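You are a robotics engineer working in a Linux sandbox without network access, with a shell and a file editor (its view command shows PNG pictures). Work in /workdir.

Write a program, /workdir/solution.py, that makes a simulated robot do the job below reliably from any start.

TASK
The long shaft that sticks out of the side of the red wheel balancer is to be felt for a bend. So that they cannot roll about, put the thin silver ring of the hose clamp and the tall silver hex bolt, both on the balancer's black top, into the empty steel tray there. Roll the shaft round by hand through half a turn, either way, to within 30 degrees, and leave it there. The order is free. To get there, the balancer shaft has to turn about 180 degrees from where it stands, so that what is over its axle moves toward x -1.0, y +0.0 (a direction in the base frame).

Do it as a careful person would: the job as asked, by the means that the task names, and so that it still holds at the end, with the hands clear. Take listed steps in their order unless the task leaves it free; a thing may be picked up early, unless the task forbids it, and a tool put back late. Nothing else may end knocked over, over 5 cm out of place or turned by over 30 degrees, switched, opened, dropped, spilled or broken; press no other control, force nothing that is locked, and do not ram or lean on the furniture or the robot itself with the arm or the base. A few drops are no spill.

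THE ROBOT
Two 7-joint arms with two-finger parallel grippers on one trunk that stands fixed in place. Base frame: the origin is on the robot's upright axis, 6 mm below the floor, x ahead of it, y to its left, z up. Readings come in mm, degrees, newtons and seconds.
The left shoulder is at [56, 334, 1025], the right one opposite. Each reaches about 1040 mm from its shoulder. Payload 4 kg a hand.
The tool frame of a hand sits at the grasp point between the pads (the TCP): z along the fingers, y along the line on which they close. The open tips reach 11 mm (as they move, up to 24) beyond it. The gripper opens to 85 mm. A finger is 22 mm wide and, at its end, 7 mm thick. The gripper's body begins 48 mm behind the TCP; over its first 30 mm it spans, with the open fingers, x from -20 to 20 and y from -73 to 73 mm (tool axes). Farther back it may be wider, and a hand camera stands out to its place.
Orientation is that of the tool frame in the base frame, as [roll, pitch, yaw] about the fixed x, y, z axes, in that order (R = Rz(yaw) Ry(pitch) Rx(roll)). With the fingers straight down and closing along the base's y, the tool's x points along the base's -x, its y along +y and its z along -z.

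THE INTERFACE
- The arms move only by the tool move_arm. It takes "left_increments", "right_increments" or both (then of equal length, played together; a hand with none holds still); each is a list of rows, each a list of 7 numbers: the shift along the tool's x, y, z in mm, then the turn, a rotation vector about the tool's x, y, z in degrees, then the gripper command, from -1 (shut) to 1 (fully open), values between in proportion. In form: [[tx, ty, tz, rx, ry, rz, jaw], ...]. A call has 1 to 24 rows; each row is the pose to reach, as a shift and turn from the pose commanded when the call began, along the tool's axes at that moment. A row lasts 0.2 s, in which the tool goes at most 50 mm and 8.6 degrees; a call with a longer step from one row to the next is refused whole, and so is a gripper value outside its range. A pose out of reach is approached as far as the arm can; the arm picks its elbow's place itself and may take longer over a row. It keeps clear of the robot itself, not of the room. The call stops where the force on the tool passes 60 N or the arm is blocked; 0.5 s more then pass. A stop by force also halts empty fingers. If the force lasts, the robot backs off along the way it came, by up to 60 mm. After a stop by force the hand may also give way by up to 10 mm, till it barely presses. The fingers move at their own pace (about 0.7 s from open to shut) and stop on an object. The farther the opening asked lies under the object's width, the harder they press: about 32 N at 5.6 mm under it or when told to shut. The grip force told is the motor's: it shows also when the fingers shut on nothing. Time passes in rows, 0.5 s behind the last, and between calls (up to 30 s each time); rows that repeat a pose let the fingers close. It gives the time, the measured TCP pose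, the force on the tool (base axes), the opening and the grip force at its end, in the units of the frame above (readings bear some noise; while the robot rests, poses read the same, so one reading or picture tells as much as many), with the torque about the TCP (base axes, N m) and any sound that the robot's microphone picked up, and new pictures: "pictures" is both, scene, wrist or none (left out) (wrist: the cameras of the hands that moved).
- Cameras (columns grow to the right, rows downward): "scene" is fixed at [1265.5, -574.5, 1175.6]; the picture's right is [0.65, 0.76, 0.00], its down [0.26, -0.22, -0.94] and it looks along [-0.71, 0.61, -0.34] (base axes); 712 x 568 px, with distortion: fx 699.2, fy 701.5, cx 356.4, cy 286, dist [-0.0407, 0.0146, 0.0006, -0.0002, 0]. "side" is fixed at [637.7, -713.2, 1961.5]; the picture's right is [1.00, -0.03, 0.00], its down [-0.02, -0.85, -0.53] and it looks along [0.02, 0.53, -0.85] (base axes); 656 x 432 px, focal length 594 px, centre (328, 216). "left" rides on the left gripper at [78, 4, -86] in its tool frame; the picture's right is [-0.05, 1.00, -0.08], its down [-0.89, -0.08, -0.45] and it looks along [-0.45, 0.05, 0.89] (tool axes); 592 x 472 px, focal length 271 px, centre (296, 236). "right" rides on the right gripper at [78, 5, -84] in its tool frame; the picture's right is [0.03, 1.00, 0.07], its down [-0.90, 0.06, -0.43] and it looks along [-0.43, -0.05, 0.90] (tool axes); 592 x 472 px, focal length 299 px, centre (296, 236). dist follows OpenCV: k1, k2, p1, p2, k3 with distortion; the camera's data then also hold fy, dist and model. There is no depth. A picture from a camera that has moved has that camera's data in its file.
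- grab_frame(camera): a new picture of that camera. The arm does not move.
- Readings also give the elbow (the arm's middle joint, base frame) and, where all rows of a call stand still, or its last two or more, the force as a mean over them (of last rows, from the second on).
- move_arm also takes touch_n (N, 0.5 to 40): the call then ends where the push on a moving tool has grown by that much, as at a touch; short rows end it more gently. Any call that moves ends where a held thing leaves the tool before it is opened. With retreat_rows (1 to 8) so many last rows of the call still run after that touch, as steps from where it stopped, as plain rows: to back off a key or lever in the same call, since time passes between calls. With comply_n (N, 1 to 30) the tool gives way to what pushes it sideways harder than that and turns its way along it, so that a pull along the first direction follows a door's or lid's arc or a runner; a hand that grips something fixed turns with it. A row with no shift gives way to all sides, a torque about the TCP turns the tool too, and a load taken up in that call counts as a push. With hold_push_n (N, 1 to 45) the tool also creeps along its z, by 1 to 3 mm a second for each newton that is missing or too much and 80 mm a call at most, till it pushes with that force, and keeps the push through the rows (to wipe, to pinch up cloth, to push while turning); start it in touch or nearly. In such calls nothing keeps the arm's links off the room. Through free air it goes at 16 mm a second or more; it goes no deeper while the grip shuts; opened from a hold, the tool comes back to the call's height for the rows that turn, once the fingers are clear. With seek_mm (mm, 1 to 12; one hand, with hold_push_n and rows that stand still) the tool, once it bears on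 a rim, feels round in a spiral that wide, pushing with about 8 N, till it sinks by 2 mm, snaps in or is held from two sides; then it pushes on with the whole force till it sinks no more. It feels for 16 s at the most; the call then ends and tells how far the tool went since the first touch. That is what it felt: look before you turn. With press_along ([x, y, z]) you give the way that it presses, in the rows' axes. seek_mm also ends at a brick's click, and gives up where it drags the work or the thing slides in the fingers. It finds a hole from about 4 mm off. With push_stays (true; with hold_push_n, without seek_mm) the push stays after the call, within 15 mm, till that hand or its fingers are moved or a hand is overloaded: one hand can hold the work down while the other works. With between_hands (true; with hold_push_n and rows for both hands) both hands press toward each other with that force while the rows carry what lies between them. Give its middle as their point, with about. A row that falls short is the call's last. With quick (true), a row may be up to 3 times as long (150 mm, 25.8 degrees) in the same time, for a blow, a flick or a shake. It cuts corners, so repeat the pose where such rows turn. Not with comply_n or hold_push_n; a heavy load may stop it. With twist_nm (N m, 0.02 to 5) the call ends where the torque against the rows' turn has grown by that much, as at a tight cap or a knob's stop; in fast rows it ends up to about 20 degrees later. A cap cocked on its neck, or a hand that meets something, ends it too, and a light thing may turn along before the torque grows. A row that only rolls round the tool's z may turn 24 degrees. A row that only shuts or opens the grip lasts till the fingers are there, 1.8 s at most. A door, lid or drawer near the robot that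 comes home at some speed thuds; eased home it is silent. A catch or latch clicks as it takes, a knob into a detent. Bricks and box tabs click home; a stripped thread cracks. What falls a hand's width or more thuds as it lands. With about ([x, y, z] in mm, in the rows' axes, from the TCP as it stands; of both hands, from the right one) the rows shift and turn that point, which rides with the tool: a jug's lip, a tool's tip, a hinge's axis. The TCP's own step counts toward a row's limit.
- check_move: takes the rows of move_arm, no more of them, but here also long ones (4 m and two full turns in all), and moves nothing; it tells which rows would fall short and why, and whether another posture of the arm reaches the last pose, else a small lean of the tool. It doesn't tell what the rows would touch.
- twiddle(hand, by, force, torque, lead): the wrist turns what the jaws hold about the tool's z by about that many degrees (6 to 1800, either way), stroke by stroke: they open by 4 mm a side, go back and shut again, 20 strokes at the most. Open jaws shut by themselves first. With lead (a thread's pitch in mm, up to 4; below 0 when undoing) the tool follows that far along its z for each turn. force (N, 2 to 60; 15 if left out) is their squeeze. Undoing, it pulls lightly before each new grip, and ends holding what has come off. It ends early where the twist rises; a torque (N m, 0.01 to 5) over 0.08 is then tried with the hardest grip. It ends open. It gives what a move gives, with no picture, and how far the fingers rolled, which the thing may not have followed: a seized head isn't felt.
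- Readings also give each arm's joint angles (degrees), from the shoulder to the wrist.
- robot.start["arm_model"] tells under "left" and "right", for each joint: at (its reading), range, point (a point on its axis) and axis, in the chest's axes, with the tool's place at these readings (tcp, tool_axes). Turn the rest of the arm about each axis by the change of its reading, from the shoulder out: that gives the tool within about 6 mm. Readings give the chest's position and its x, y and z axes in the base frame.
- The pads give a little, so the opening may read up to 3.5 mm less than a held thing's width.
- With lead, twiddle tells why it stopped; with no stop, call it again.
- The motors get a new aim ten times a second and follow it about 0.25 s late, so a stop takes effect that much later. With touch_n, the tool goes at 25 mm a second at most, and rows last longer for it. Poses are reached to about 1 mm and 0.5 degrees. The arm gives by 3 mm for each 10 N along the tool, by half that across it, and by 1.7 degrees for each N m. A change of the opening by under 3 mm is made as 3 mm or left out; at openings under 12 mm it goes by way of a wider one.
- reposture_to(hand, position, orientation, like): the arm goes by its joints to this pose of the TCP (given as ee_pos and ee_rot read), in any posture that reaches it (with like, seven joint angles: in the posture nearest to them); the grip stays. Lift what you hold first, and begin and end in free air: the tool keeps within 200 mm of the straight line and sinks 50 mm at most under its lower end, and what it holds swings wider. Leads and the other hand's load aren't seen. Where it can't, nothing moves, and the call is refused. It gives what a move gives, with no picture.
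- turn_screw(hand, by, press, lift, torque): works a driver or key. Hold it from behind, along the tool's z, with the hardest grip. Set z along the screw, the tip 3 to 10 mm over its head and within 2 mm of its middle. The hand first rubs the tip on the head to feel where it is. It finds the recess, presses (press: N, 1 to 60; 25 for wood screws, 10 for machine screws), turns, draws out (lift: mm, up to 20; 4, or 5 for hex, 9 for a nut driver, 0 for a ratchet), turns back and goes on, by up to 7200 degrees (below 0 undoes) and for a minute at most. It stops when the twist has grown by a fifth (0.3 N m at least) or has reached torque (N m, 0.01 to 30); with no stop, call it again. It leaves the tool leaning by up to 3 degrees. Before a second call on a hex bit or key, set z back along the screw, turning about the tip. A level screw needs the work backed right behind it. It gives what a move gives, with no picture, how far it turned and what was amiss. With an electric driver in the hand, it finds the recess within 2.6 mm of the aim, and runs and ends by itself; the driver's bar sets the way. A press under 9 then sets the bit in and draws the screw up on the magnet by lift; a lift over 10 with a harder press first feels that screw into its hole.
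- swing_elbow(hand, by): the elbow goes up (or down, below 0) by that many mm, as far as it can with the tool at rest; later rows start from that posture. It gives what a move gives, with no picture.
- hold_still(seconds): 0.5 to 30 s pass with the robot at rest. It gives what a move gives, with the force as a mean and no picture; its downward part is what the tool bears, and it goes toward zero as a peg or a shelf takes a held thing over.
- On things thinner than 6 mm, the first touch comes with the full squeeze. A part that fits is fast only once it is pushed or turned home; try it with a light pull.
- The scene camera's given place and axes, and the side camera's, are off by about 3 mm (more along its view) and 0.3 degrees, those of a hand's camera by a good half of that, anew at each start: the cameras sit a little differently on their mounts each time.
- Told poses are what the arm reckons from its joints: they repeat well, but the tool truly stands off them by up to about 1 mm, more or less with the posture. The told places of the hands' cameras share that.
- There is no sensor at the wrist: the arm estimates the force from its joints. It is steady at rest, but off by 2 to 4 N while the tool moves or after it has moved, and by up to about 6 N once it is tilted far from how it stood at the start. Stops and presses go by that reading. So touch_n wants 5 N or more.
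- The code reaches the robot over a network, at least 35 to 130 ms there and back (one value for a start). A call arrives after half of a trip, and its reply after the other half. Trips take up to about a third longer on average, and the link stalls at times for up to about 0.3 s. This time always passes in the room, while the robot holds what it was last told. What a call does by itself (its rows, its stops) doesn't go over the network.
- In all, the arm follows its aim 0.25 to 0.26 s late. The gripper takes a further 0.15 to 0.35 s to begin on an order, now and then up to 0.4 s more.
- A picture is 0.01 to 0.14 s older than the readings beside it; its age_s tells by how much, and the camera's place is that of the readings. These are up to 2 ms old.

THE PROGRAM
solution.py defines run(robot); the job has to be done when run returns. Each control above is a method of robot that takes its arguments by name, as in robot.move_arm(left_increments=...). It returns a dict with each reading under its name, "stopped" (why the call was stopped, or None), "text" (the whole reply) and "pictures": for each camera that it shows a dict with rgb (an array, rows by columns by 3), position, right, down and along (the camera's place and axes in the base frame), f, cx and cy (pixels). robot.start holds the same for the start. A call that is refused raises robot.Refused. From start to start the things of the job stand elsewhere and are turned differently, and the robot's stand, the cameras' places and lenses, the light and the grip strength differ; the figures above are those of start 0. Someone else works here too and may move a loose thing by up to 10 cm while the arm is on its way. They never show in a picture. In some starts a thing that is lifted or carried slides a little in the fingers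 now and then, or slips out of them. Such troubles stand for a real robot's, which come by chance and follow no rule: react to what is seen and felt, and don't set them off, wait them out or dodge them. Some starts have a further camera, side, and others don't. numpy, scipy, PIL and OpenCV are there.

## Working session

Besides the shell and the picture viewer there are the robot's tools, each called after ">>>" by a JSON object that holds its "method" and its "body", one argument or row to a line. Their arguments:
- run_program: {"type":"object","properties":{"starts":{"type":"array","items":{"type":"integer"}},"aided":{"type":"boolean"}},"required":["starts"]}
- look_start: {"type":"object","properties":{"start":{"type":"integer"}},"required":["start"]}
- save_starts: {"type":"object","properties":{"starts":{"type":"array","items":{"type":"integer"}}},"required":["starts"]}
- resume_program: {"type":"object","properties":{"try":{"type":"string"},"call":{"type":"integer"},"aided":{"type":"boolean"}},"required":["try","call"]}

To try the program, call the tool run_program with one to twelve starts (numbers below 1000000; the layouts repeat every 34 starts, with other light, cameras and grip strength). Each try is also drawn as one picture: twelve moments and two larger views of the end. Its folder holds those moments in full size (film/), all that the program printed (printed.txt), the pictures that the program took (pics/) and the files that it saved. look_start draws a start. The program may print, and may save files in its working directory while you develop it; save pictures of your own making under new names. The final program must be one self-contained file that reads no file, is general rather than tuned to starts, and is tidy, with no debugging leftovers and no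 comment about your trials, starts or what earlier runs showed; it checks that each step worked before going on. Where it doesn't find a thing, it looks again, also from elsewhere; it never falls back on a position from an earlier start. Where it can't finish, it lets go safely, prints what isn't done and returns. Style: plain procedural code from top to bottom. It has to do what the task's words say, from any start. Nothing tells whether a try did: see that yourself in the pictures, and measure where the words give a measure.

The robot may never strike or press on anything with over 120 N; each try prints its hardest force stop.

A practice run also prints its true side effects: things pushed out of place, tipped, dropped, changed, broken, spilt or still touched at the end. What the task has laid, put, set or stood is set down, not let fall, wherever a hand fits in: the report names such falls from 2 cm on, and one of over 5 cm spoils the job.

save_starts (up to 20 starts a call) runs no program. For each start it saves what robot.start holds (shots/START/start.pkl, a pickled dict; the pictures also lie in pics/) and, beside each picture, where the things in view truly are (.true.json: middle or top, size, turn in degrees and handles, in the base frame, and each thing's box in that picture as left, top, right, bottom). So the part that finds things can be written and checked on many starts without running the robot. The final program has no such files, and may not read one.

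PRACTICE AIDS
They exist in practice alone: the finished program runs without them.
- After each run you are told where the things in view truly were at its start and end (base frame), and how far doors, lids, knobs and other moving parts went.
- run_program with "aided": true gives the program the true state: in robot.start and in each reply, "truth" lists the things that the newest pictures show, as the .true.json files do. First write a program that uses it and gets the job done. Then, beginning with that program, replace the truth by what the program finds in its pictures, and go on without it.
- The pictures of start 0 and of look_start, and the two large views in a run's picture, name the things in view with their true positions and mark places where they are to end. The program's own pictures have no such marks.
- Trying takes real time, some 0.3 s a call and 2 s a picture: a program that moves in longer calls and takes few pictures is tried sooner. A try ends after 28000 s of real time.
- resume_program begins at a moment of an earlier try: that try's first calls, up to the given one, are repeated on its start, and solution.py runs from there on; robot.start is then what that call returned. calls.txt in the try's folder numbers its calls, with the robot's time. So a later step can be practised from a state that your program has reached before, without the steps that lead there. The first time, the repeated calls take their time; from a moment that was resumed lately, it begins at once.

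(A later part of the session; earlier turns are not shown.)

```bash
cd /workdir && for f in a_head b_move c_look; do echo "=== $f"; cat src/$f.py; done
```

```text
=== a_head
"""Put the bolt and the hose clamp into the tray, then roll the balancer's shaft half a turn.

Lengths are in mm and angles in degrees. Once the balancer is found, places are given in its
frame: the origin lies over the middle of the flange, level with the black top; x points to
the balancer's back, y from the flange into its body, and z up.
"""
from contextlib import suppress
from itertools import product
from types import SimpleNamespace

import cv2
import numpy as np
from scipy.spatial.transform import Rotation

UP = np.array([0.0, 0.0, 1.0])

# The robot.
HANDS = ("left", "right")
FULL_OPENING = 85.0
UPPER_ARM = 421.0
FOREARM = 314.0
HAND_LENGTH = 310.0
WRIST_RANGE = (290.0, 718.0)
CAMERA_ON_HAND = np.array([78.0, 0.0, -85.0])

# The balancer's shape. A box is (x0, x1, y0, y1, z0, z1).
BODY = (-156, 495, 202, 790, -515, -99)
RIM_INSIDE = (-141.5, 477.5, 217.5, 767, 0, 24)
HOUSING = (75, 470, 553, 760, 0, 80)
LID = (68.5, 477, 546, 767, 74, 81)
DISPLAY = (335, 470, 455, 875, 195, 430)
SHAFT_Z = -87.0
SHAFT_RADIUS = 16.0
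SHAFT_GRIP_Y = -160.0
FLANGE_RADIUS = 85.0

# The loose things' shapes.
TRAY_HEIGHT = 35.0
TRAY_FLOOR = 4.0
RING_HEIGHT = 12.0
BOLT_LENGTH = 58.0
BOLT_RADIUS = 6.0
HEAD_HEIGHT = 8.0
HEAD_RADIUS = 10.0


class Trouble(Exception):
    """A step did not work out."""


# ---------------------------------------------------------------- geometry

def turn(axis, angle):
    return Rotation.from_euler(axis, angle, degrees=True).as_matrix()


def wrap(angle):
    return (angle + 180.0) % 360.0 - 180.0


def vectors(x, y, z):
    return np.stack(np.broadcast_arrays(x, y, z), axis=-1).astype(float)


def level(angle):
    """The level unit vector(s) with this heading."""
    return vectors(np.cos(np.radians(angle)), np.sin(np.radians(angle)), 0.0)


def heading_of(vector):
    return np.degrees(np.arctan2(vector[..., 1], vector[..., 0]))


def corners_of(box):
    return np.array(list(product(box[0:2], box[2:4], box[4:6])), float)


def tool_axes(heading, tilt):
    """Fingers down, then raised by tilt toward the heading, which is also the camera's side."""
    return turn("z", heading) @ turn("y", -tilt) @ np.diag([1.0, -1.0, -1.0])


def tip_reach(opening):
    """How far the finger tips stand beyond the TCP."""
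    return np.sqrt(57.0 ** 2 - (opening / 2 - 6.0) ** 2) - 33.0


def hand_boxes(opening):
    """The hand and wrist as boxes in the tool frame."""
    half, tip = opening / 2, tip_reach(opening)
    finger = [(-11, 11, half, half + 7, tip - 38, tip),
              (-8, 8, half + 7, half + 13, tip - 38, tip - 6),
              (-20, 20, half / 2, half + 13, -60, tip - 38),
              (-14, 14, half, half + 32, tip - 62, tip - 42),
              (-14, 14, 20, 52 + half / 2, -60, tip - 62),
              (-14, 14, 0, 73, -98, -60)]
    mirrored = [(x0, x1, -y1, -y0, z0, z1) for x0, x1, y0, y1, z0, z1 in finger]
    return finger + mirrored + [(-20, 20, -40, 40, -98, -48),
                                (-56, -36, -18, 18, -118, -80),
                                (60, 99, -22, 22, -114, -78),
                                (38, 80, -46, 46, -162, -138),
                                (-42, 42, -42, 42, -350, -98)]


def hand_points(opening):
    """Points on the hand's surface in the tool frame, densest on the fingers."""
    points = []
    for box in hand_boxes(opening):
        low, high = np.array(box[0::2], float), np.array(box[1::2], float)
        spacing = 4.0 if high[2] > 0 else 14.0
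        grid = np.array(list(product(*(np.linspace(a, b, int((b - a) / spacing) + 2)
                                       for a, b in zip(low, high)))))
        points.append(grid[((grid == low) | (grid == high)).any(axis=1)])
    return np.vstack(points)


def solid(box, place=(0, 0, 0), yaw=0.0):
    return SimpleNamespace(low=np.array(box[0::2], float), high=np.array(box[1::2], float),
                           place=np.array(place, float), axes=turn("z", yaw))


def walls(inside, thickness, place=(0, 0, 0), yaw=0.0):
    x0, x1, y0, y1, z0, z1 = inside
    sides = [(x0 - thickness, x0, y0, y1), (x1, x1 + thickness, y0, y1),
             (x0, x1, y0 - thickness, y0), (x0, x1, y1, y1 + thickness)]
    return [solid((*side, z0, z1), place, yaw) for side in sides]


def balancer_solids():
    return [solid(HOUSING), solid(LID), solid(DISPLAY)] + walls(RIM_INSIDE, 22)


def clearance(points, solids):
    """The least distance from the points to the solids; below 0 if one lies inside."""
    least = np.inf
    for item in solids:
        local = (points - item.place) @ item.axes
        out = np.maximum(item.low - local, local - item.high)
        distance = np.linalg.norm(np.maximum(out, 0), axis=-1) + np.minimum(out.max(axis=-1), 0)
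        least = min(least, distance.min())
    return least


=== b_move
# ---------------------------------------------------------------- moving

def tool_pose(job, hand):
    axes = turn("xyz", job.reading[hand + "_ee_rot"])
    return (job.reading[hand + "_ee_pos"] - job.origin) @ job.axes, job.axes.T @ axes


def grip_width(job, hand):
    return job.reading[hand + "_gripper_width"]


def shoulder_in_base(job, hand):
    start = job.robot.start
    return np.add(start["chest position"], start["arm_model"][hand]["point"][1])


def shoulder(job, hand):
    return (shoulder_in_base(job, hand) - job.origin) @ job.axes


def nearest_hand(job, place):
    return min(HANDS, key=lambda hand: np.linalg.norm(shoulder(job, hand) - place))


def strain(job, hand, place, axes):
    """0 for a pose in easy reach, 1 at the end of the arm's range, more beyond it."""
    span = np.linalg.norm(place - HAND_LENGTH * axes[:, 2] - shoulder(job, hand))
    return max(0.0, 1 + (WRIST_RANGE[0] - span) / 50, 1 + (span - WRIST_RANGE[1]) / 50)


def high_elbow(job, hand, place, axes):
    """Where the elbow stands for this pose when it is as high as it can be."""
    way = place - HAND_LENGTH * axes[:, 2] - shoulder(job, hand)
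    span = np.linalg.norm(way)
    along = min((UPPER_ARM ** 2 - FOREARM ** 2 + span ** 2) / (2 * span), UPPER_ARM)
    across = UP - way * way[2] / span ** 2
    return (shoulder(job, hand) + along * way / span
            + np.sqrt(UPPER_ARM ** 2 - along ** 2) * across / np.linalg.norm(across))


def wrist_bend(job, hand, place, axes):
    """The angle between forearm and hand. Near 0 the arm's joints swing widely."""
    forearm = place - HAND_LENGTH * axes[:, 2] - high_elbow(job, hand, place, axes)
    return np.degrees(np.arccos(np.clip(forearm @ axes[:, 2] / np.linalg.norm(forearm), -1, 1)))


def raise_elbow(job, hand):
    """The elbow drifts down in the course of straight moves; bring it back up."""
    sag = high_elbow(job, hand, *tool_pose(job, hand))[2] + job.origin[2] - job.reading[hand + "_elbow"][2]
    if sag > 25:
        with suppress(job.robot.Refused):
            job.reading = job.robot.swing_elbow(hand=hand, by=float(sag - 5))


def follow(job, hand, poses, **options):
    """Play the poses as rows. Returns why the arm stopped early, or None."""
    jaw = 2 * job.opening[hand] / FULL_OPENING - 1
    base_place, base_axes = tool_pose(job, hand)
    for first in range(0, len(poses), 24):
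        part = poses[first:first + 24]
        rows = [[*((place - base_place) @ base_axes),
                 *Rotation.from_matrix(base_axes.T @ axes).as_rotvec(degrees=True), jaw]
                for place, axes in part]
        options[hand + "_increments"] = np.round(rows, 4).tolist()
        job.reading = job.robot.move_arm(**options)
        if job.reading["stopped"]:
            return job.reading["stopped"]
        base_place, base_axes = part[-1]
    return None


def eased(rows):
    """Shares of a way that start and end softly, in steps of at most 1 / rows."""
    count = int(rows * np.pi / 2) + 2
    return (1 - np.cos(np.pi * np.arange(1, count + 1) / count)) / 2


def move(job, hand, place, axes, step=45.0):
    """Go straight to a pose through free air, and check the arrival."""
    for _ in range(3):
        start, start_axes = tool_pose(job, hand)
        swing = Rotation.from_matrix(axes @ start_axes.T).as_rotvec()
        rows = max(np.linalg.norm(place - start) / step, np.degrees(np.linalg.norm(swing)) / 8)
        stopped = follow(job, hand, [(start + share * (place - start),
                                      Rotation.from_rotvec(share * swing).as_matrix() @ start_axes)
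                                     for share in eased(rows)])
        if stopped:
            raise Trouble(f"the {hand} arm was stopped: {stopped}")
        reached, reached_axes = tool_pose(job, hand)
        if np.linalg.norm(reached - place) < 3 and np.abs(reached_axes - axes).max() < 0.03:
            return
    raise Trouble(f"the {hand} arm falls short of its aim")


def lower_to_touch(job, hand, depth):
    """Sink slowly by at most this depth. Tells whether something was touched."""
    place, axes = tool_pose(job, hand)
    poses = [(place - sunk * UP, axes) for sunk in np.arange(1.5, depth, 1.5)]
    return follow(job, hand, poses, touch_n=6) is not None


def set_opening(job, hand, opening):
    job.opening[hand] = opening
    follow(job, hand, [tool_pose(job, hand)] * 3)


def rise(job, hand, height):
    """Go straight up to this height, if the hand is lower."""
    place, axes = tool_pose(job, hand)
    if place[2] < height - 3:
        move(job, hand, vectors(place[0], place[1], height), axes, step=30)


def swing_to(job, hand, place, axes):
    """Go to a pose high in free air by the joints, to end with the elbow up and a plain wrist."""
    way = place - HAND_LENGTH * axes[:, 2] - shoulder(job, hand)
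    sense = job.robot.start["arm_model"][hand]["axis"][0][2]
    roll = wrap(heading_of(axes[:, 0]) - heading_of(way))
    like = [sense * heading_of(job.axes @ way), 25, 0, 95, 0, 50, sense * roll]
    job.reading = job.robot.reposture_to(
        hand=hand, position=(job.axes @ place + job.origin).tolist(),
        orientation=Rotation.from_matrix(job.axes @ axes).as_euler("xyz", degrees=True).tolist(),
        like=[float(angle) for angle in like])
    if job.reading["stopped"]:
        raise Trouble(f"the {hand} arm was stopped: {job.reading['stopped']}")


def park(job, hand):
    """Bring the hand high up before its own shoulder, clear of the work and the other arm."""
    place = shoulder(job, hand) + np.array([380.0, 0.0, 50.0]) @ job.axes
    if np.linalg.norm(place - tool_pose(job, hand)[0]) > 5:
        swing_to(job, hand, place, job.axes.T @ tool_axes(0, 10))


=== c_look
# ---------------------------------------------------------------- pictures

def look(job, camera):
    return job.robot.grab_frame(camera=camera)["pictures"][camera]


def look_at(job, hand, target, height, aside=0.0, back=0.0):
    """Picture a place from this height, standing back farther where reach or room demand it."""
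    target = vectors(target[0], target[1], 0)
    heading = heading_of(target - shoulder(job, hand))
    body = hand_points(job.opening[hand])
    for extra, lean in product((0, 25, -25, 50, -50, 75, -75, 100, 130, 160, 200, 250), (16, 24, 32, 8)):
        distance = back + extra
        axes = tool_axes(heading, np.degrees(np.arctan2(distance, height)) + lean)
        eye = target - distance * level(heading) + aside * level(heading + 90) + height * UP
        place = eye - axes @ CAMERA_ON_HAND
        if strain(job, hand, place, axes) < 0.7 and clearance(place + body @ axes.T, balancer_solids()) > 20:
            move(job, hand, place, axes)
            raise_elbow(job, hand)
            return [look(job, hand)]
    return []


def survey(job):
    """Picture the whole top, each part of it from several sides."""
    hand = take_turn(job, nearest_hand(job, vectors(100, 480, 0)))
    views = []
    for target in ((-70, 300), (-70, 500), (-70, 700), (20, 620), (140, 470), (270, 400), (140, 290)):
        views += look_at(job, hand, target, 300)
    return views


def look_closely(job, hand, place):
    views = []
    for aside, back in ((70, 20), (-70, 20), (0, 70)):
        views += look_at(job, hand, place, 220, aside, back)
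    return views


def take_turn(job, hand):
    """Get the other arm out of this one's way."""
    other = HANDS[1 - HANDS.index(hand)]
    rise(job, other, 180)
    park(job, other)
    return hand
```

```bash
cd /workdir && for f in d0_edges d_stub e_handle f_shaft g_run z_dev; do echo "=== $f"; cat src/$f.py; done
```

```text
=== d0_edges
def project(view, points):
    """Pixels of the points; those behind the camera or far off its view come out as -1000."""
    local = (points - view.eye) @ view.axes
    x, y = np.moveaxis(local[..., :2] / np.maximum(local[..., 2:], 1e-3), -1, 0)
    k1, k2, p1, p2, k3 = view.distortion
    r2 = np.minimum(x * x + y * y, 9.0)
    gain = 1 + r2 * (k1 + r2 * (k2 + r2 * k3))
    bent = np.stack([x * gain + 2 * p1 * x * y + p2 * (r2 + 2 * x * x),
                     y * gain + 2 * p2 * x * y + p1 * (r2 + 2 * y * y)], axis=-1)
    return np.where((r2 < view.widest)[..., None], bent * view.focal + view.centre, -1000.0)


def sample(image, pixels):
    """The image's values at the pixels; 0 outside it."""
    flat = pixels.reshape(-1, 2).astype(np.float32)
    padded = np.pad(flat, ((0, -len(flat) % 512), (0, 0))).reshape(-1, 512, 2)
    values = cv2.remap(image, padded, None, cv2.INTER_LINEAR)
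    return values.reshape(-1, *image.shape[2:])[:len(flat)].reshape(pixels.shape[:-1] + image.shape[2:])


def blur(image, sigma):
    return cv2.GaussianBlur(image, (0, 0), sigma)


def edge_field(rgb):
    """Each pixel's edge direction as a doubled angle; its length nears 1 for any clear edge."""
    shade = np.log(blur(rgb.mean(axis=2).astype(np.float32), 0.7) + 25)
    gx, gy = (cv2.Scharr(shade, cv2.CV_32F, *order) / 32 for order in ((1, 0), (0, 1)))
    power = gx * gx + gy * gy
    grain = max(12 * np.median(power), 0.02 ** 2)
    return np.dstack([gy * gy - gx * gx, -2 * gx * gy]) / (power + grain)[..., None]


def make_view(job, camera, picture):
    rgb = np.asarray(picture["rgb"])
    axes = np.column_stack([picture["right"], picture["down"], picture["along"]])
    distortion = picture.get("dist")
    view = SimpleNamespace(
        rgb=rgb, eye=(picture["position"] - job.origin) @ job.axes, axes=job.axes.T @ axes,
        focal=np.array([picture["f"], picture.get("fy", picture["f"])]),
        centre=np.array([picture["cx"], picture["cy"]]) - 0.5,
        distortion=np.zeros(5) if distortion is None else distortion,
        widest=(0.6 * np.hypot(*rgb.shape[:2]) / picture["f"]) ** 2,
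        clear=np.ones(rgb.shape[:2], np.float32), edges=edge_field(rgb), blurred={})
    for hand in HANDS:
        place, tool = tool_pose(job, hand)
        for box in hand_boxes(grip_width(job, hand))[:-4 if hand == camera else None]:
            local = (place + corners_of(box) @ tool.T - view.eye) @ view.axes
            if local[:, 2].max() > 20:
                pixels = local[:, :2] / np.maximum(local[:, 2:], 5) * view.focal + view.centre
                cv2.fillConvexPoly(view.clear, cv2.convexHull(pixels.astype(np.int32)), 0)
    view.clear = cv2.erode(view.clear, np.ones((13, 13), np.uint8))
    return view


def hidden(eye, points, box):
    """Which points lie behind the box as seen from the eye."""
    way = points - eye + 1e-9
    first, second = (np.add(box[0::2], 4) - eye) / way, (np.add(box[1::2], -4) - eye) / way
    enter, leave = np.minimum(first, second).max(axis=-1), np.maximum(first, second).min(axis=-1)
    return (enter < leave) & (enter < 1) & (leave > 0)


def edge_match(view, points, tangents, sigma):
    """How well the picture's edges run along the tangents at the points, and how visible those are."""
    if sigma not in view.blurred:
        view.blurred[sigma] = np.dstack([blur(view.edges, sigma) * view.clear[..., None], view.clear])
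    pixels = project(view, points)
    dx, dy = np.moveaxis(project(view, points + tangents) - pixels, -1, 0)
    a, b, seen = np.moveaxis(sample(view.blurred[sigma], pixels), -1, 0) * ~hidden(view.eye, points, HOUSING)
    return (a * (dx * dx - dy * dy) + b * 2 * dx * dy) / (dx * dx + dy * dy + 1e-9), seen


=== d_stub
def tget(n): return [x for x in DEV['truth'] if n in x['name']][0]
def tloc(x):
    job=DEV['job']; p=(np.array(x['centre'])-job.origin)@job.axes; p[2]=0
    return p, x['yaw']-heading_of(job.axes[:,0])
def find_balancer(job):
    a=np.array(tget('shaft')['axis']); job.axes=turn('z',heading_of(a)+90); job.origin=np.array(tget('shaft')['pivot'])+[0,0,87]
def find_tray(views):
    x=tget('tray'); p,yaw=tloc(x); return SimpleNamespace(place=p,yaw=yaw,length=x['size'][0],width=x['size'][1],height=x['size'][2])
def find_thing(views,name):
    x=tget(name); p,yaw=tloc(x)
    if name=='bolt': return SimpleNamespace(name=name,place=p,yaw=yaw,upright=True)
    return SimpleNamespace(name=name,place=p-4*level(yaw),yaw=yaw,radius=x['size'][1]/2)
def clutter(*a): return 0
def tray_has_moved(job,hand):
    look(job,hand); look(job,'scene'); old=job.tray; job.tray=find_tray(0); return np.linalg.norm(old.place-job.tray.place)>8

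=== e_handle
# ---------------------------------------------------------------- putting things away

def tray_solids(tray):
    inside = (-tray.length / 2 + 2, tray.length / 2 - 2, -tray.width / 2 + 2, tray.width / 2 - 2, 0, tray.height)
    return walls(inside, 3, tray.place, tray.yaw)


def thing_solid(thing):
    if thing.name == "hose clamp":
        box = (-thing.radius, thing.radius + 8, -thing.radius, thing.radius, 0, RING_HEIGHT)
    elif thing.upright:
        box = (-HEAD_RADIUS, HEAD_RADIUS, -HEAD_RADIUS, HEAD_RADIUS, 0, BOLT_LENGTH)
    else:
        box = (-BOLT_LENGTH / 2, BOLT_LENGTH / 2, -HEAD_RADIUS, HEAD_RADIUS, 0, 2 * HEAD_RADIUS)
    return solid(box, thing.place, thing.yaw)


def solids_round(job, thing):
    """All that the hand must keep clear of while it handles this thing."""
    others = [thing_solid(other) for other in job.things.values() if other and other.name != thing.name]
    return balancer_solids() + tray_solids(job.tray) + others


def in_tray(tray, place):
    x, y, _ = np.abs((place - tray.place) @ turn("z", tray.yaw))
    return x < tray.length / 2 and y < tray.width / 2


def low_grip(point, heading, tilt, width, opening, cost):
    """A grip on a flat thing: the pads' lowest corners end on the top, just behind the point."""
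    axes = tool_axes(heading, tilt)
    corner = point - np.interp(tilt, (0, 15, 30, 55), (11, 9, 6, 2)) * level(heading)
    place = corner - axes @ (-11, 0, tip_reach(width))
    return SimpleNamespace(place=place, axes=axes, heading=heading, tilt=tilt, width=width,
                           opening=opening, way_in=UP, low=True, cost=cost)


def possible_grips(thing, bearing):
    grips = []
    tilts = range(0, 66, 5)
    if thing.name == "hose clamp":
        screw = vectors(thing.radius + 8, np.linspace(-11, 11, 12), 0) @ turn("z", thing.yaw).T
        for heading in bearing + np.arange(-100, 101, 5):
            beside = screw[np.abs(screw @ level(heading)) < 17] @ level(heading + 90)
            near, far = beside.min(initial=-thing.radius), beside.max(initial=thing.radius)
            middle = thing.place + (near + far) / 2 * level(heading + 90)
            toward_screw = abs(level(thing.yaw) @ level(heading + 90))
            for tilt, (gap, cost) in product(tilts, ((8, 0), (5, 4))):
                grips.append(low_grip(middle, heading, tilt, 2 * thing.radius, round(far - near) + 2 * gap,
                                      cost + 2 * toward_screw + (far - near) / 2 - thing.radius))
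    elif thing.upright:
        for heading, tilt in product(bearing + np.arange(-90, 91, 5), tilts):
            axes = tool_axes(heading, tilt)
            pads = thing.place + np.interp(tilt, (30, 55), (38, 44)) * UP
            for opening, cost in ((40, 0), (26, 6)):
                grips.append(SimpleNamespace(place=pads - 8 * axes[:, 2], axes=axes, heading=heading, tilt=tilt,
                                             width=2 * BOLT_RADIUS, opening=opening, way_in=-axes[:, 2],
                                             low=False, cost=cost))
    else:
        for heading, tilt in product((thing.yaw, thing.yaw + 180), tilts):
            if abs(wrap(heading - bearing)) < 120:
                grips.append(low_grip(thing.place, heading, tilt, 2 * BOLT_RADIUS, 32.0, 0.0))
    return grips


def plan_grip(job, hand, thing, views):
    """The grip in reach that leaves the most room round the hand, or None."""
    bearing = heading_of(thing.place - shoulder(job, hand))
    solids = solids_round(job, thing)
    grips = possible_grips(thing, bearing)
    bodies = {opening: hand_points(opening) for opening in {grip.opening for grip in grips}}
    best, best_merit = None, -np.inf
    for grip in grips:
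        effort = max(strain(job, hand, grip.place + lift * UP, grip.axes) for lift in (0, 70))
        cost = grip.cost + 4 * effort + abs(grip.tilt - 5) / 10 + abs(wrap(grip.heading - bearing)) / 40
        if effort > 1 or 12 - cost <= best_merit:
            continue
        body = grip.place + bodies[grip.opening] @ grip.axes.T
        room = min(clearance(body + back * grip.way_in, solids) for back in (0, 20, 45, 70))
        merit = min(room, 12) - cost - (10 * clutter(views, grip, thing) if grip.low else 0)
        if room > 1 and merit > best_merit:
            best, best_merit = grip, merit
    return best


def plan_setting_down(job, hand, thing, grip):
    """The tool pose that stands the held thing on a roomy spot of the tray's floor."""
    tray, solids = job.tray, solids_round(job, thing)
    body = hand_points(grip.opening)
    options = []
    for along, across, swing in product((-0.22, -0.11, 0, 0.11, 0.22), (-0.12, 0, 0.12), range(-60, 61, 20)):
        spot = tray.place + turn("z", tray.yaw) @ (along * tray.length, across * tray.width, TRAY_FLOOR)
        axes = tool_axes(heading_of(spot - shoulder(job, hand)) + swing, grip.tilt)
        place = spot + axes @ grip.axes.T @ (grip.place - thing.place)
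        effort = max(strain(job, hand, place + lift * UP, axes) for lift in (0, 100))
        room = min(clearance(place + body @ axes.T, solids), clearance(spot, solids) - 28)
        if effort <= 1 and room > 3:
            merit = min(room, 22) - 6 * effort - abs(swing) / 20 + 25 * abs(along)
            options.append((merit - np.linalg.norm(spot - thing.place) / 200, spot, place, axes))
    if not options:
        raise Trouble(f"there is no room for the {thing.name} in the tray")
    return max(options, key=lambda option: option[0])[1:]


def check_hold(job, hand, thing, grip):
    if not max(grip.width - 7, 0.8) < grip_width(job, hand) < grip.width + 11:
        raise Trouble(f"the {thing.name} is not in the fingers")


def pick_up(job, hand, thing, grip):
    set_opening(job, hand, grip.opening)
    if grip.low:
        move(job, hand, grip.place + 18 * UP, grip.axes, step=20)
        growth = (tip_reach(grip.width) - tip_reach(grip.opening)) * -grip.axes[2, 2]
        if not lower_to_touch(job, hand, 30) or tool_pose(job, hand)[0][2] > grip.place[2] - growth + 5:
            raise Trouble(f"the fingers did not come down beside the {thing.name}")
        grip.place[2] = tool_pose(job, hand)[0][2] + growth + 1.5
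        move(job, hand, grip.place + 2 * UP, grip.axes, step=5)
    move(job, hand, grip.place, grip.axes, step=15)
    set_opening(job, hand, max(grip.width - 9, 0))
    check_hold(job, hand, thing, grip)


def carry_to_tray(job, hand, thing, grip):
    """Carry the held thing just over the tray's wall, and set it down inside."""
    lift = (job.tray.height + 14) * UP
    move(job, hand, grip.place + lift, grip.axes, step=15)
    check_hold(job, hand, thing, grip)
    for _ in range(3):
        spot, place, axes = plan_setting_down(job, hand, thing, grip)
        move(job, hand, place + lift, axes, step=25)
        check_hold(job, hand, thing, grip)
        if not tray_has_moved(job, hand):
            break
    else:
        raise Trouble("the tray does not stay in its place")
    move(job, hand, place + 20 * UP, axes, step=10)
    if not lower_to_touch(job, hand, 32):
        raise Trouble(f"the {thing.name} did not meet the tray's floor")
    set_opening(job, hand, grip.opening)
    move(job, hand, place + 70 * UP, axes, step=15)
    thing.place = spot


def put_away(job, name):
    thing = job.things[name]
    hand = take_turn(job, nearest_hand(job, thing.place))
    views = look_closely(job, hand, thing.place)
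    thing = job.things[name] = find_thing(views, name)
    grip = plan_grip(job, hand, thing, views)
    move(job, hand, grip.place + 70 * grip.way_in, grip.axes)
    views.append(look(job, hand))
    thing = job.things[name] = find_thing(views, name)
    grip = plan_grip(job, hand, thing, views)
    move(job, hand, grip.place + 70 * grip.way_in, grip.axes)
    log(name, vars(grip))
    pick_up(job, hand, thing, grip)
    carry_to_tray(job, hand, thing, grip)
    job.opening[hand] = FULL_OPENING
    rise(job, hand, 130)
    look_closely(job, hand, thing.place)


=== f_shaft
# ---------------------------------------------------------------- rolling the shaft

def look_at_shaft(job, hand, eye, tilt, lean):
    axes = turn("x", lean) @ tool_axes(-15, tilt)
    move(job, hand, eye - axes @ CAMERA_ON_HAND, axes)
    raise_elbow(job, hand)
    return look(job, hand)


def shaft_pose(grip, lean, back=-5.0):
    """The tool pose on the shaft, or this far back from it, with the wrist leaning to the front."""
    axes = turn("y", -lean) @ tool_axes(-90, grip.tilt)
    return grip.place - back * axes[:, 2], axes


def plan_shaft_grip(job, place):
    """Choose the hand and its tilt along the shaft so that the wrist stays bent all through a stroke."""
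    options = []
    for hand, tilt, first in product(HANDS, range(-20, 36, 5), (0, 10, 20)):
        grip = SimpleNamespace(hand=hand, place=place, tilt=tilt, first=first)
        poses = [shaft_pose(grip, lean, back)
                 for lean, back in product(np.linspace(first, first + STROKE, 9), (-5, 50))]
        effort = max(strain(job, hand, *pose) for pose in poses)
        if effort < 1:
            bend = min(wrist_bend(job, hand, *pose) for pose in poses)
            options.append((min(bend, 35) - 8 * effort - first / 2 + tilt / 10, grip))
    if not options:
        raise Trouble("the shaft is out of reach")
    return max(options, key=lambda option: option[0])[1]


def stroke(job, grip, angle):
    """Grip the shaft from above, roll its top toward the front by this angle, and let go."""
    hand = grip.hand
    begin = grip.first + max(-angle, 0)
    job.opening[hand] = 60
    move(job, hand, *shaft_pose(grip, begin, 60))
    raise_elbow(job, hand)
    move(job, hand, *shaft_pose(grip, begin), step=15)
    set_opening(job, hand, 0)
    stopped = follow(job, hand, [shaft_pose(grip, begin + share * angle) for share in eased(abs(angle) / 5)])
    set_opening(job, hand, 60)
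    move(job, hand, *shaft_pose(grip, begin + angle, 60), step=15)


STROKE = 48
def roll_shaft(job):
    grip = plan_shaft_grip(job, vectors(0, SHAFT_GRIP_Y, SHAFT_Z))
    log(vars(grip))
    hand = take_turn(job, grip.hand)
    rise(job, hand, 180)
    park(job, hand)
    look_at_shaft(job, hand, (20, -130, 140), 15, 5)
    look_at_shaft(job, hand, (-110, -160, 120), 28, 12)
    for k in range(4):
        stroke(job, grip, 46)
        if k % 2:
            job.opening[hand] = FULL_OPENING
            look_at_shaft(job, hand, (-110, -160, 120), 28, 12)
    park(job, hand)


=== g_run
def run(robot):
    job = SimpleNamespace(robot=robot, reading=robot.start, origin=np.zeros(3), axes=np.eye(3),
                          opening=dict.fromkeys(HANDS, FULL_OPENING), tray=None, things={})
    DEV['job'] = job
    for hand in HANDS:
        park(job, hand)
    [look(job, c) for c in ('left', 'right', 'scene')]
    find_balancer(job)
    views = survey(job)
    job.tray = find_tray(views)
    job.things = {name: find_thing(views, name) for name in ("bolt", "hose clamp")}
    for name in job.things:
        try:
            put_away(job, name)
        except Trouble as e:
            print(e)
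            for hand in HANDS:
                set_opening(job, hand, min(85, grip_width(job, hand) + 12)); rise(job, hand, 130)
                job.opening[hand] = 85
    roll_shaft(job)
=== z_dev


import pickle as _pk, time as _time
DEV = {'truth': None, 'views': []}
def log(*a):
    with open('log.txt', 'a') as f, np.printoptions(precision=1, suppress=True, linewidth=200): print(*a, file=f)
class _Spy:
    def __init__(s, r): s.r = r; s.start = r.start; s.Refused = r.Refused; s.n = 0; s.last = r.start; s.see(r.start)
    def see(s, g):
        t = g.get('truth')
        if t: DEV['truth'] = t['things'] if isinstance(t, dict) else t
    def __getattr__(s, name):
        def call(**k):
            import sys
            who = []; f = sys._getframe(1)
            while f and f.f_code.co_name != 'run': who.append(f.f_code.co_name); f = f.f_back
            who = '<'.join(who)
            try: g = getattr(s.r, name)(**k)
            except s.r.Refused as e: log('REFUSED', name, who, e); raise
            s.n += 1; s.see(g)
            if name == 'grab_frame':
                p = dict(g['pictures'][k['camera']]); p['rgb'] = cv2.imencode('.png', p['rgb'])[1]
                job = DEV.get('job')
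                DEV['views'].append(dict(n=s.n, who=who, cam=k['camera'], pic=p, reading={a: b for a, b in s.last.items() if a not in ('pictures', 'arm_model')}, truth=g.get('truth'), frame=job and (job.origin, job.axes)))
                log(s.n, 'PIC', k['camera'], who, [(x['name'][-5:], x['centre'], x.get('now', x.get('tilt'))) for x in DEV['truth'] or [] if x['name'][-4:] in ('lamp', 'tray', 'bolt', 'haft')])
            elif name != 'check_move':
                s.last = g; h = k.get('hand') or ('left' if 'left_increments' in k else 'right')
                extra = [l for l in g['text'].split('\n') if not l.startswith(('left', 'right', 'chest', 'time_s'))]
                log(s.n, g['time_s'], h[0], who.replace('follow<', ''), g[h + '_ee_pos'], 'F', g[h + '_wrist_force'], 'w', g[h + '_gripper_width'], g[h + '_grip_force'], 'q', [round(a) for a in g[h + '_joint angles']], g['stopped'] or '', extra or '')
            return g
        return call
_run = run
_park = park
def park(job, hand):
    DEV['job'] = job
    return _park(job, hand)
def run(robot):
    t = _time.process_time()
    try: _run(_Spy(robot))
    finally:
        log('cpu', _time.process_time() - t)
        _pk.dump((robot.start, DEV['views']), open('views.pkl', 'wb'))
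```

```bash
cd /workdir && cat dev/common.py dev/lib.py dev/L.sh; ls dev runs
```

```text
import pickle,json,glob,os,numpy as np
def load(i):
    s=pickle.load(open(f'/workdir/shots/{i}/start.pkl','rb'))
    th=[]
    for f in glob.glob(f'/workdir/shots/{i}/pics/*.true.json'):
        for x in json.load(open(f))['things']:
            if not any(y['name']==x['name'] and y['centre']==x['centre'] for y in th): th.append(x)
    return s,th
def get(th,n): return [x for x in th if n in x['name']][0]
def tframe(th):
    sh=get(th,'shaft'); a=np.array(sh['axis']); a/=np.linalg.norm(a)
    Y=-a; X=np.cross(Y,[0,0,1]); R=np.c_[X,Y,[0,0,1]]
    o=np.array(sh['pivot']); o[2]+=87
    return o,R
def starts(): return sorted(int(x) for x in os.listdir('/workdir/shots'))
import cv2
def project(p,P):
    d=np.asarray(P,float)-p['position']
    z=d@p['along']; x=d@p['right']/z; y=d@p['down']/z
    if p.get('dist') is not None:
        k1,k2,p1,p2,k3=p['dist']; r2=x*x+y*y; g=1+k1*r2+k2*r2*r2+k3*r2**3
        x,y=x*g+2*p1*x*y+p2*(r2+2*x*x), y*g+p1*(r2+2*y*y)+2*p2*x*y
    return np.stack([p['cx']+p['f']*x,p['cy']+p.get('fy',p['f'])*y],-1),z
def ortho(p,o,R,xr,yr,z,res,off=-0.5):
    X,Y=np.meshgrid(np.arange(xr[0],xr[1],res),np.arange(yr[1],yr[0],-res))
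    P=np.stack([X,Y,X*0+z],-1)@R.T+o
    uv,zz=project(p,P); uv=(uv+off).astype(np.float32); uv[zz<=0]=-100
    return cv2.remap(p['rgb'],uv[...,0],uv[...,1],cv2.INTER_LINEAR)
def save(n,im): cv2.imwrite(n,np.ascontiguousarray(np.clip(im,0,255).astype(np.uint8)[...,::-1]) if im.ndim==3 else np.clip(im,0,255).astype(np.uint8))
from scipy.optimize import least_squares
def tri(obs,x0=(100,400,0)):
    r=least_squares(lambda X:np.concatenate([project(p,R@X+o)[0]-np.array(uv) for p,o,R,uv in obs]),x0)
    return r.x.round(1),np.abs(r.fun).max().round(1)
def views(d): return pickle.load(open(f'/workdir/runs/{d}/views.pkl','rb'))
def montage(ims,n,f='/tmp/a.png'):
    h=max(i.shape[0] for i in ims); w=max(i.shape[1] for i in ims)
    M=np.zeros((h*((len(ims)+n-1)//n),w*n,3),np.uint8)
    for k,i in enumerate(ims):
        if i.ndim==2: i=np.dstack([i]*3)
        M[k//n*h:k//n*h+i.shape[0],k%n*w:k%n*w+i.shape[1]]=np.clip(i,0,255)
    save(f,M)
def V(d):
    s,v=views(d)
    for x in v: x['pic']['rgb']=cv2.imdecode(x['pic']['rgb'],1)
    return s,v
from common import *
import types,sys
def build(parts):
    g=types.ModuleType('sol')
    for p in parts: exec(compile(open(f'/workdir/src/{p}.py').read(),p,'exec'),g.__dict__)
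    return g
def things(t): return t['things'] if isinstance(t,dict) else t
def mkjob(S,s,o,R,reading=None):
    return S.SimpleNamespace(robot=S.SimpleNamespace(start=s),reading=reading or s,origin=o,axes=R,opening={'left':85.,'right':85.},things={},tray=None)
def mkview(S,s,x,o,R): return S.make_view(mkjob(S,s,o,R,x['reading']),x['cam'],x['pic'])
def goodframe(i,v):
    o,R=tframe(load(i%34)[1])
    for x in v:
        for t in things(x['truth'] or []):
            if 'spin' in t['name']:
                d=np.array(t['centre'])-o; a=np.arctan2(d[1],d[0])-np.arctan2(539.5,365)
                return o,np.array([[np.cos(a),-np.sin(a),0],[np.sin(a),np.cos(a),0],[0,0,1]])
    return o,R
grep -v PIC /workdir/runs/$1/log.txt | sed -E 's/<put_away|<roll_shaft|<survey|<look_closely//g; s/, / /g; s/look_at_shaft/LS/; s/carry_to_tray/carry/; s/\["stopped.*got"/[/; s/: the force on the tool changed.*got//' | grep -E '^[0-9]|^REF|^#'
dev:
L.sh
common.py
fl.py
lib.py
overlay.py
wr.py
xsec.py

runs:
003_start0
003_start13
003_start2
004_start0
004_start2
004_start25
004_start33
004_start7
004_start8
005_start0
005_start13
005_start2
005_start7
006_start13
006_start16
006_start2
006_start24
006_start25
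006_start29
006_start33
006_start7
```

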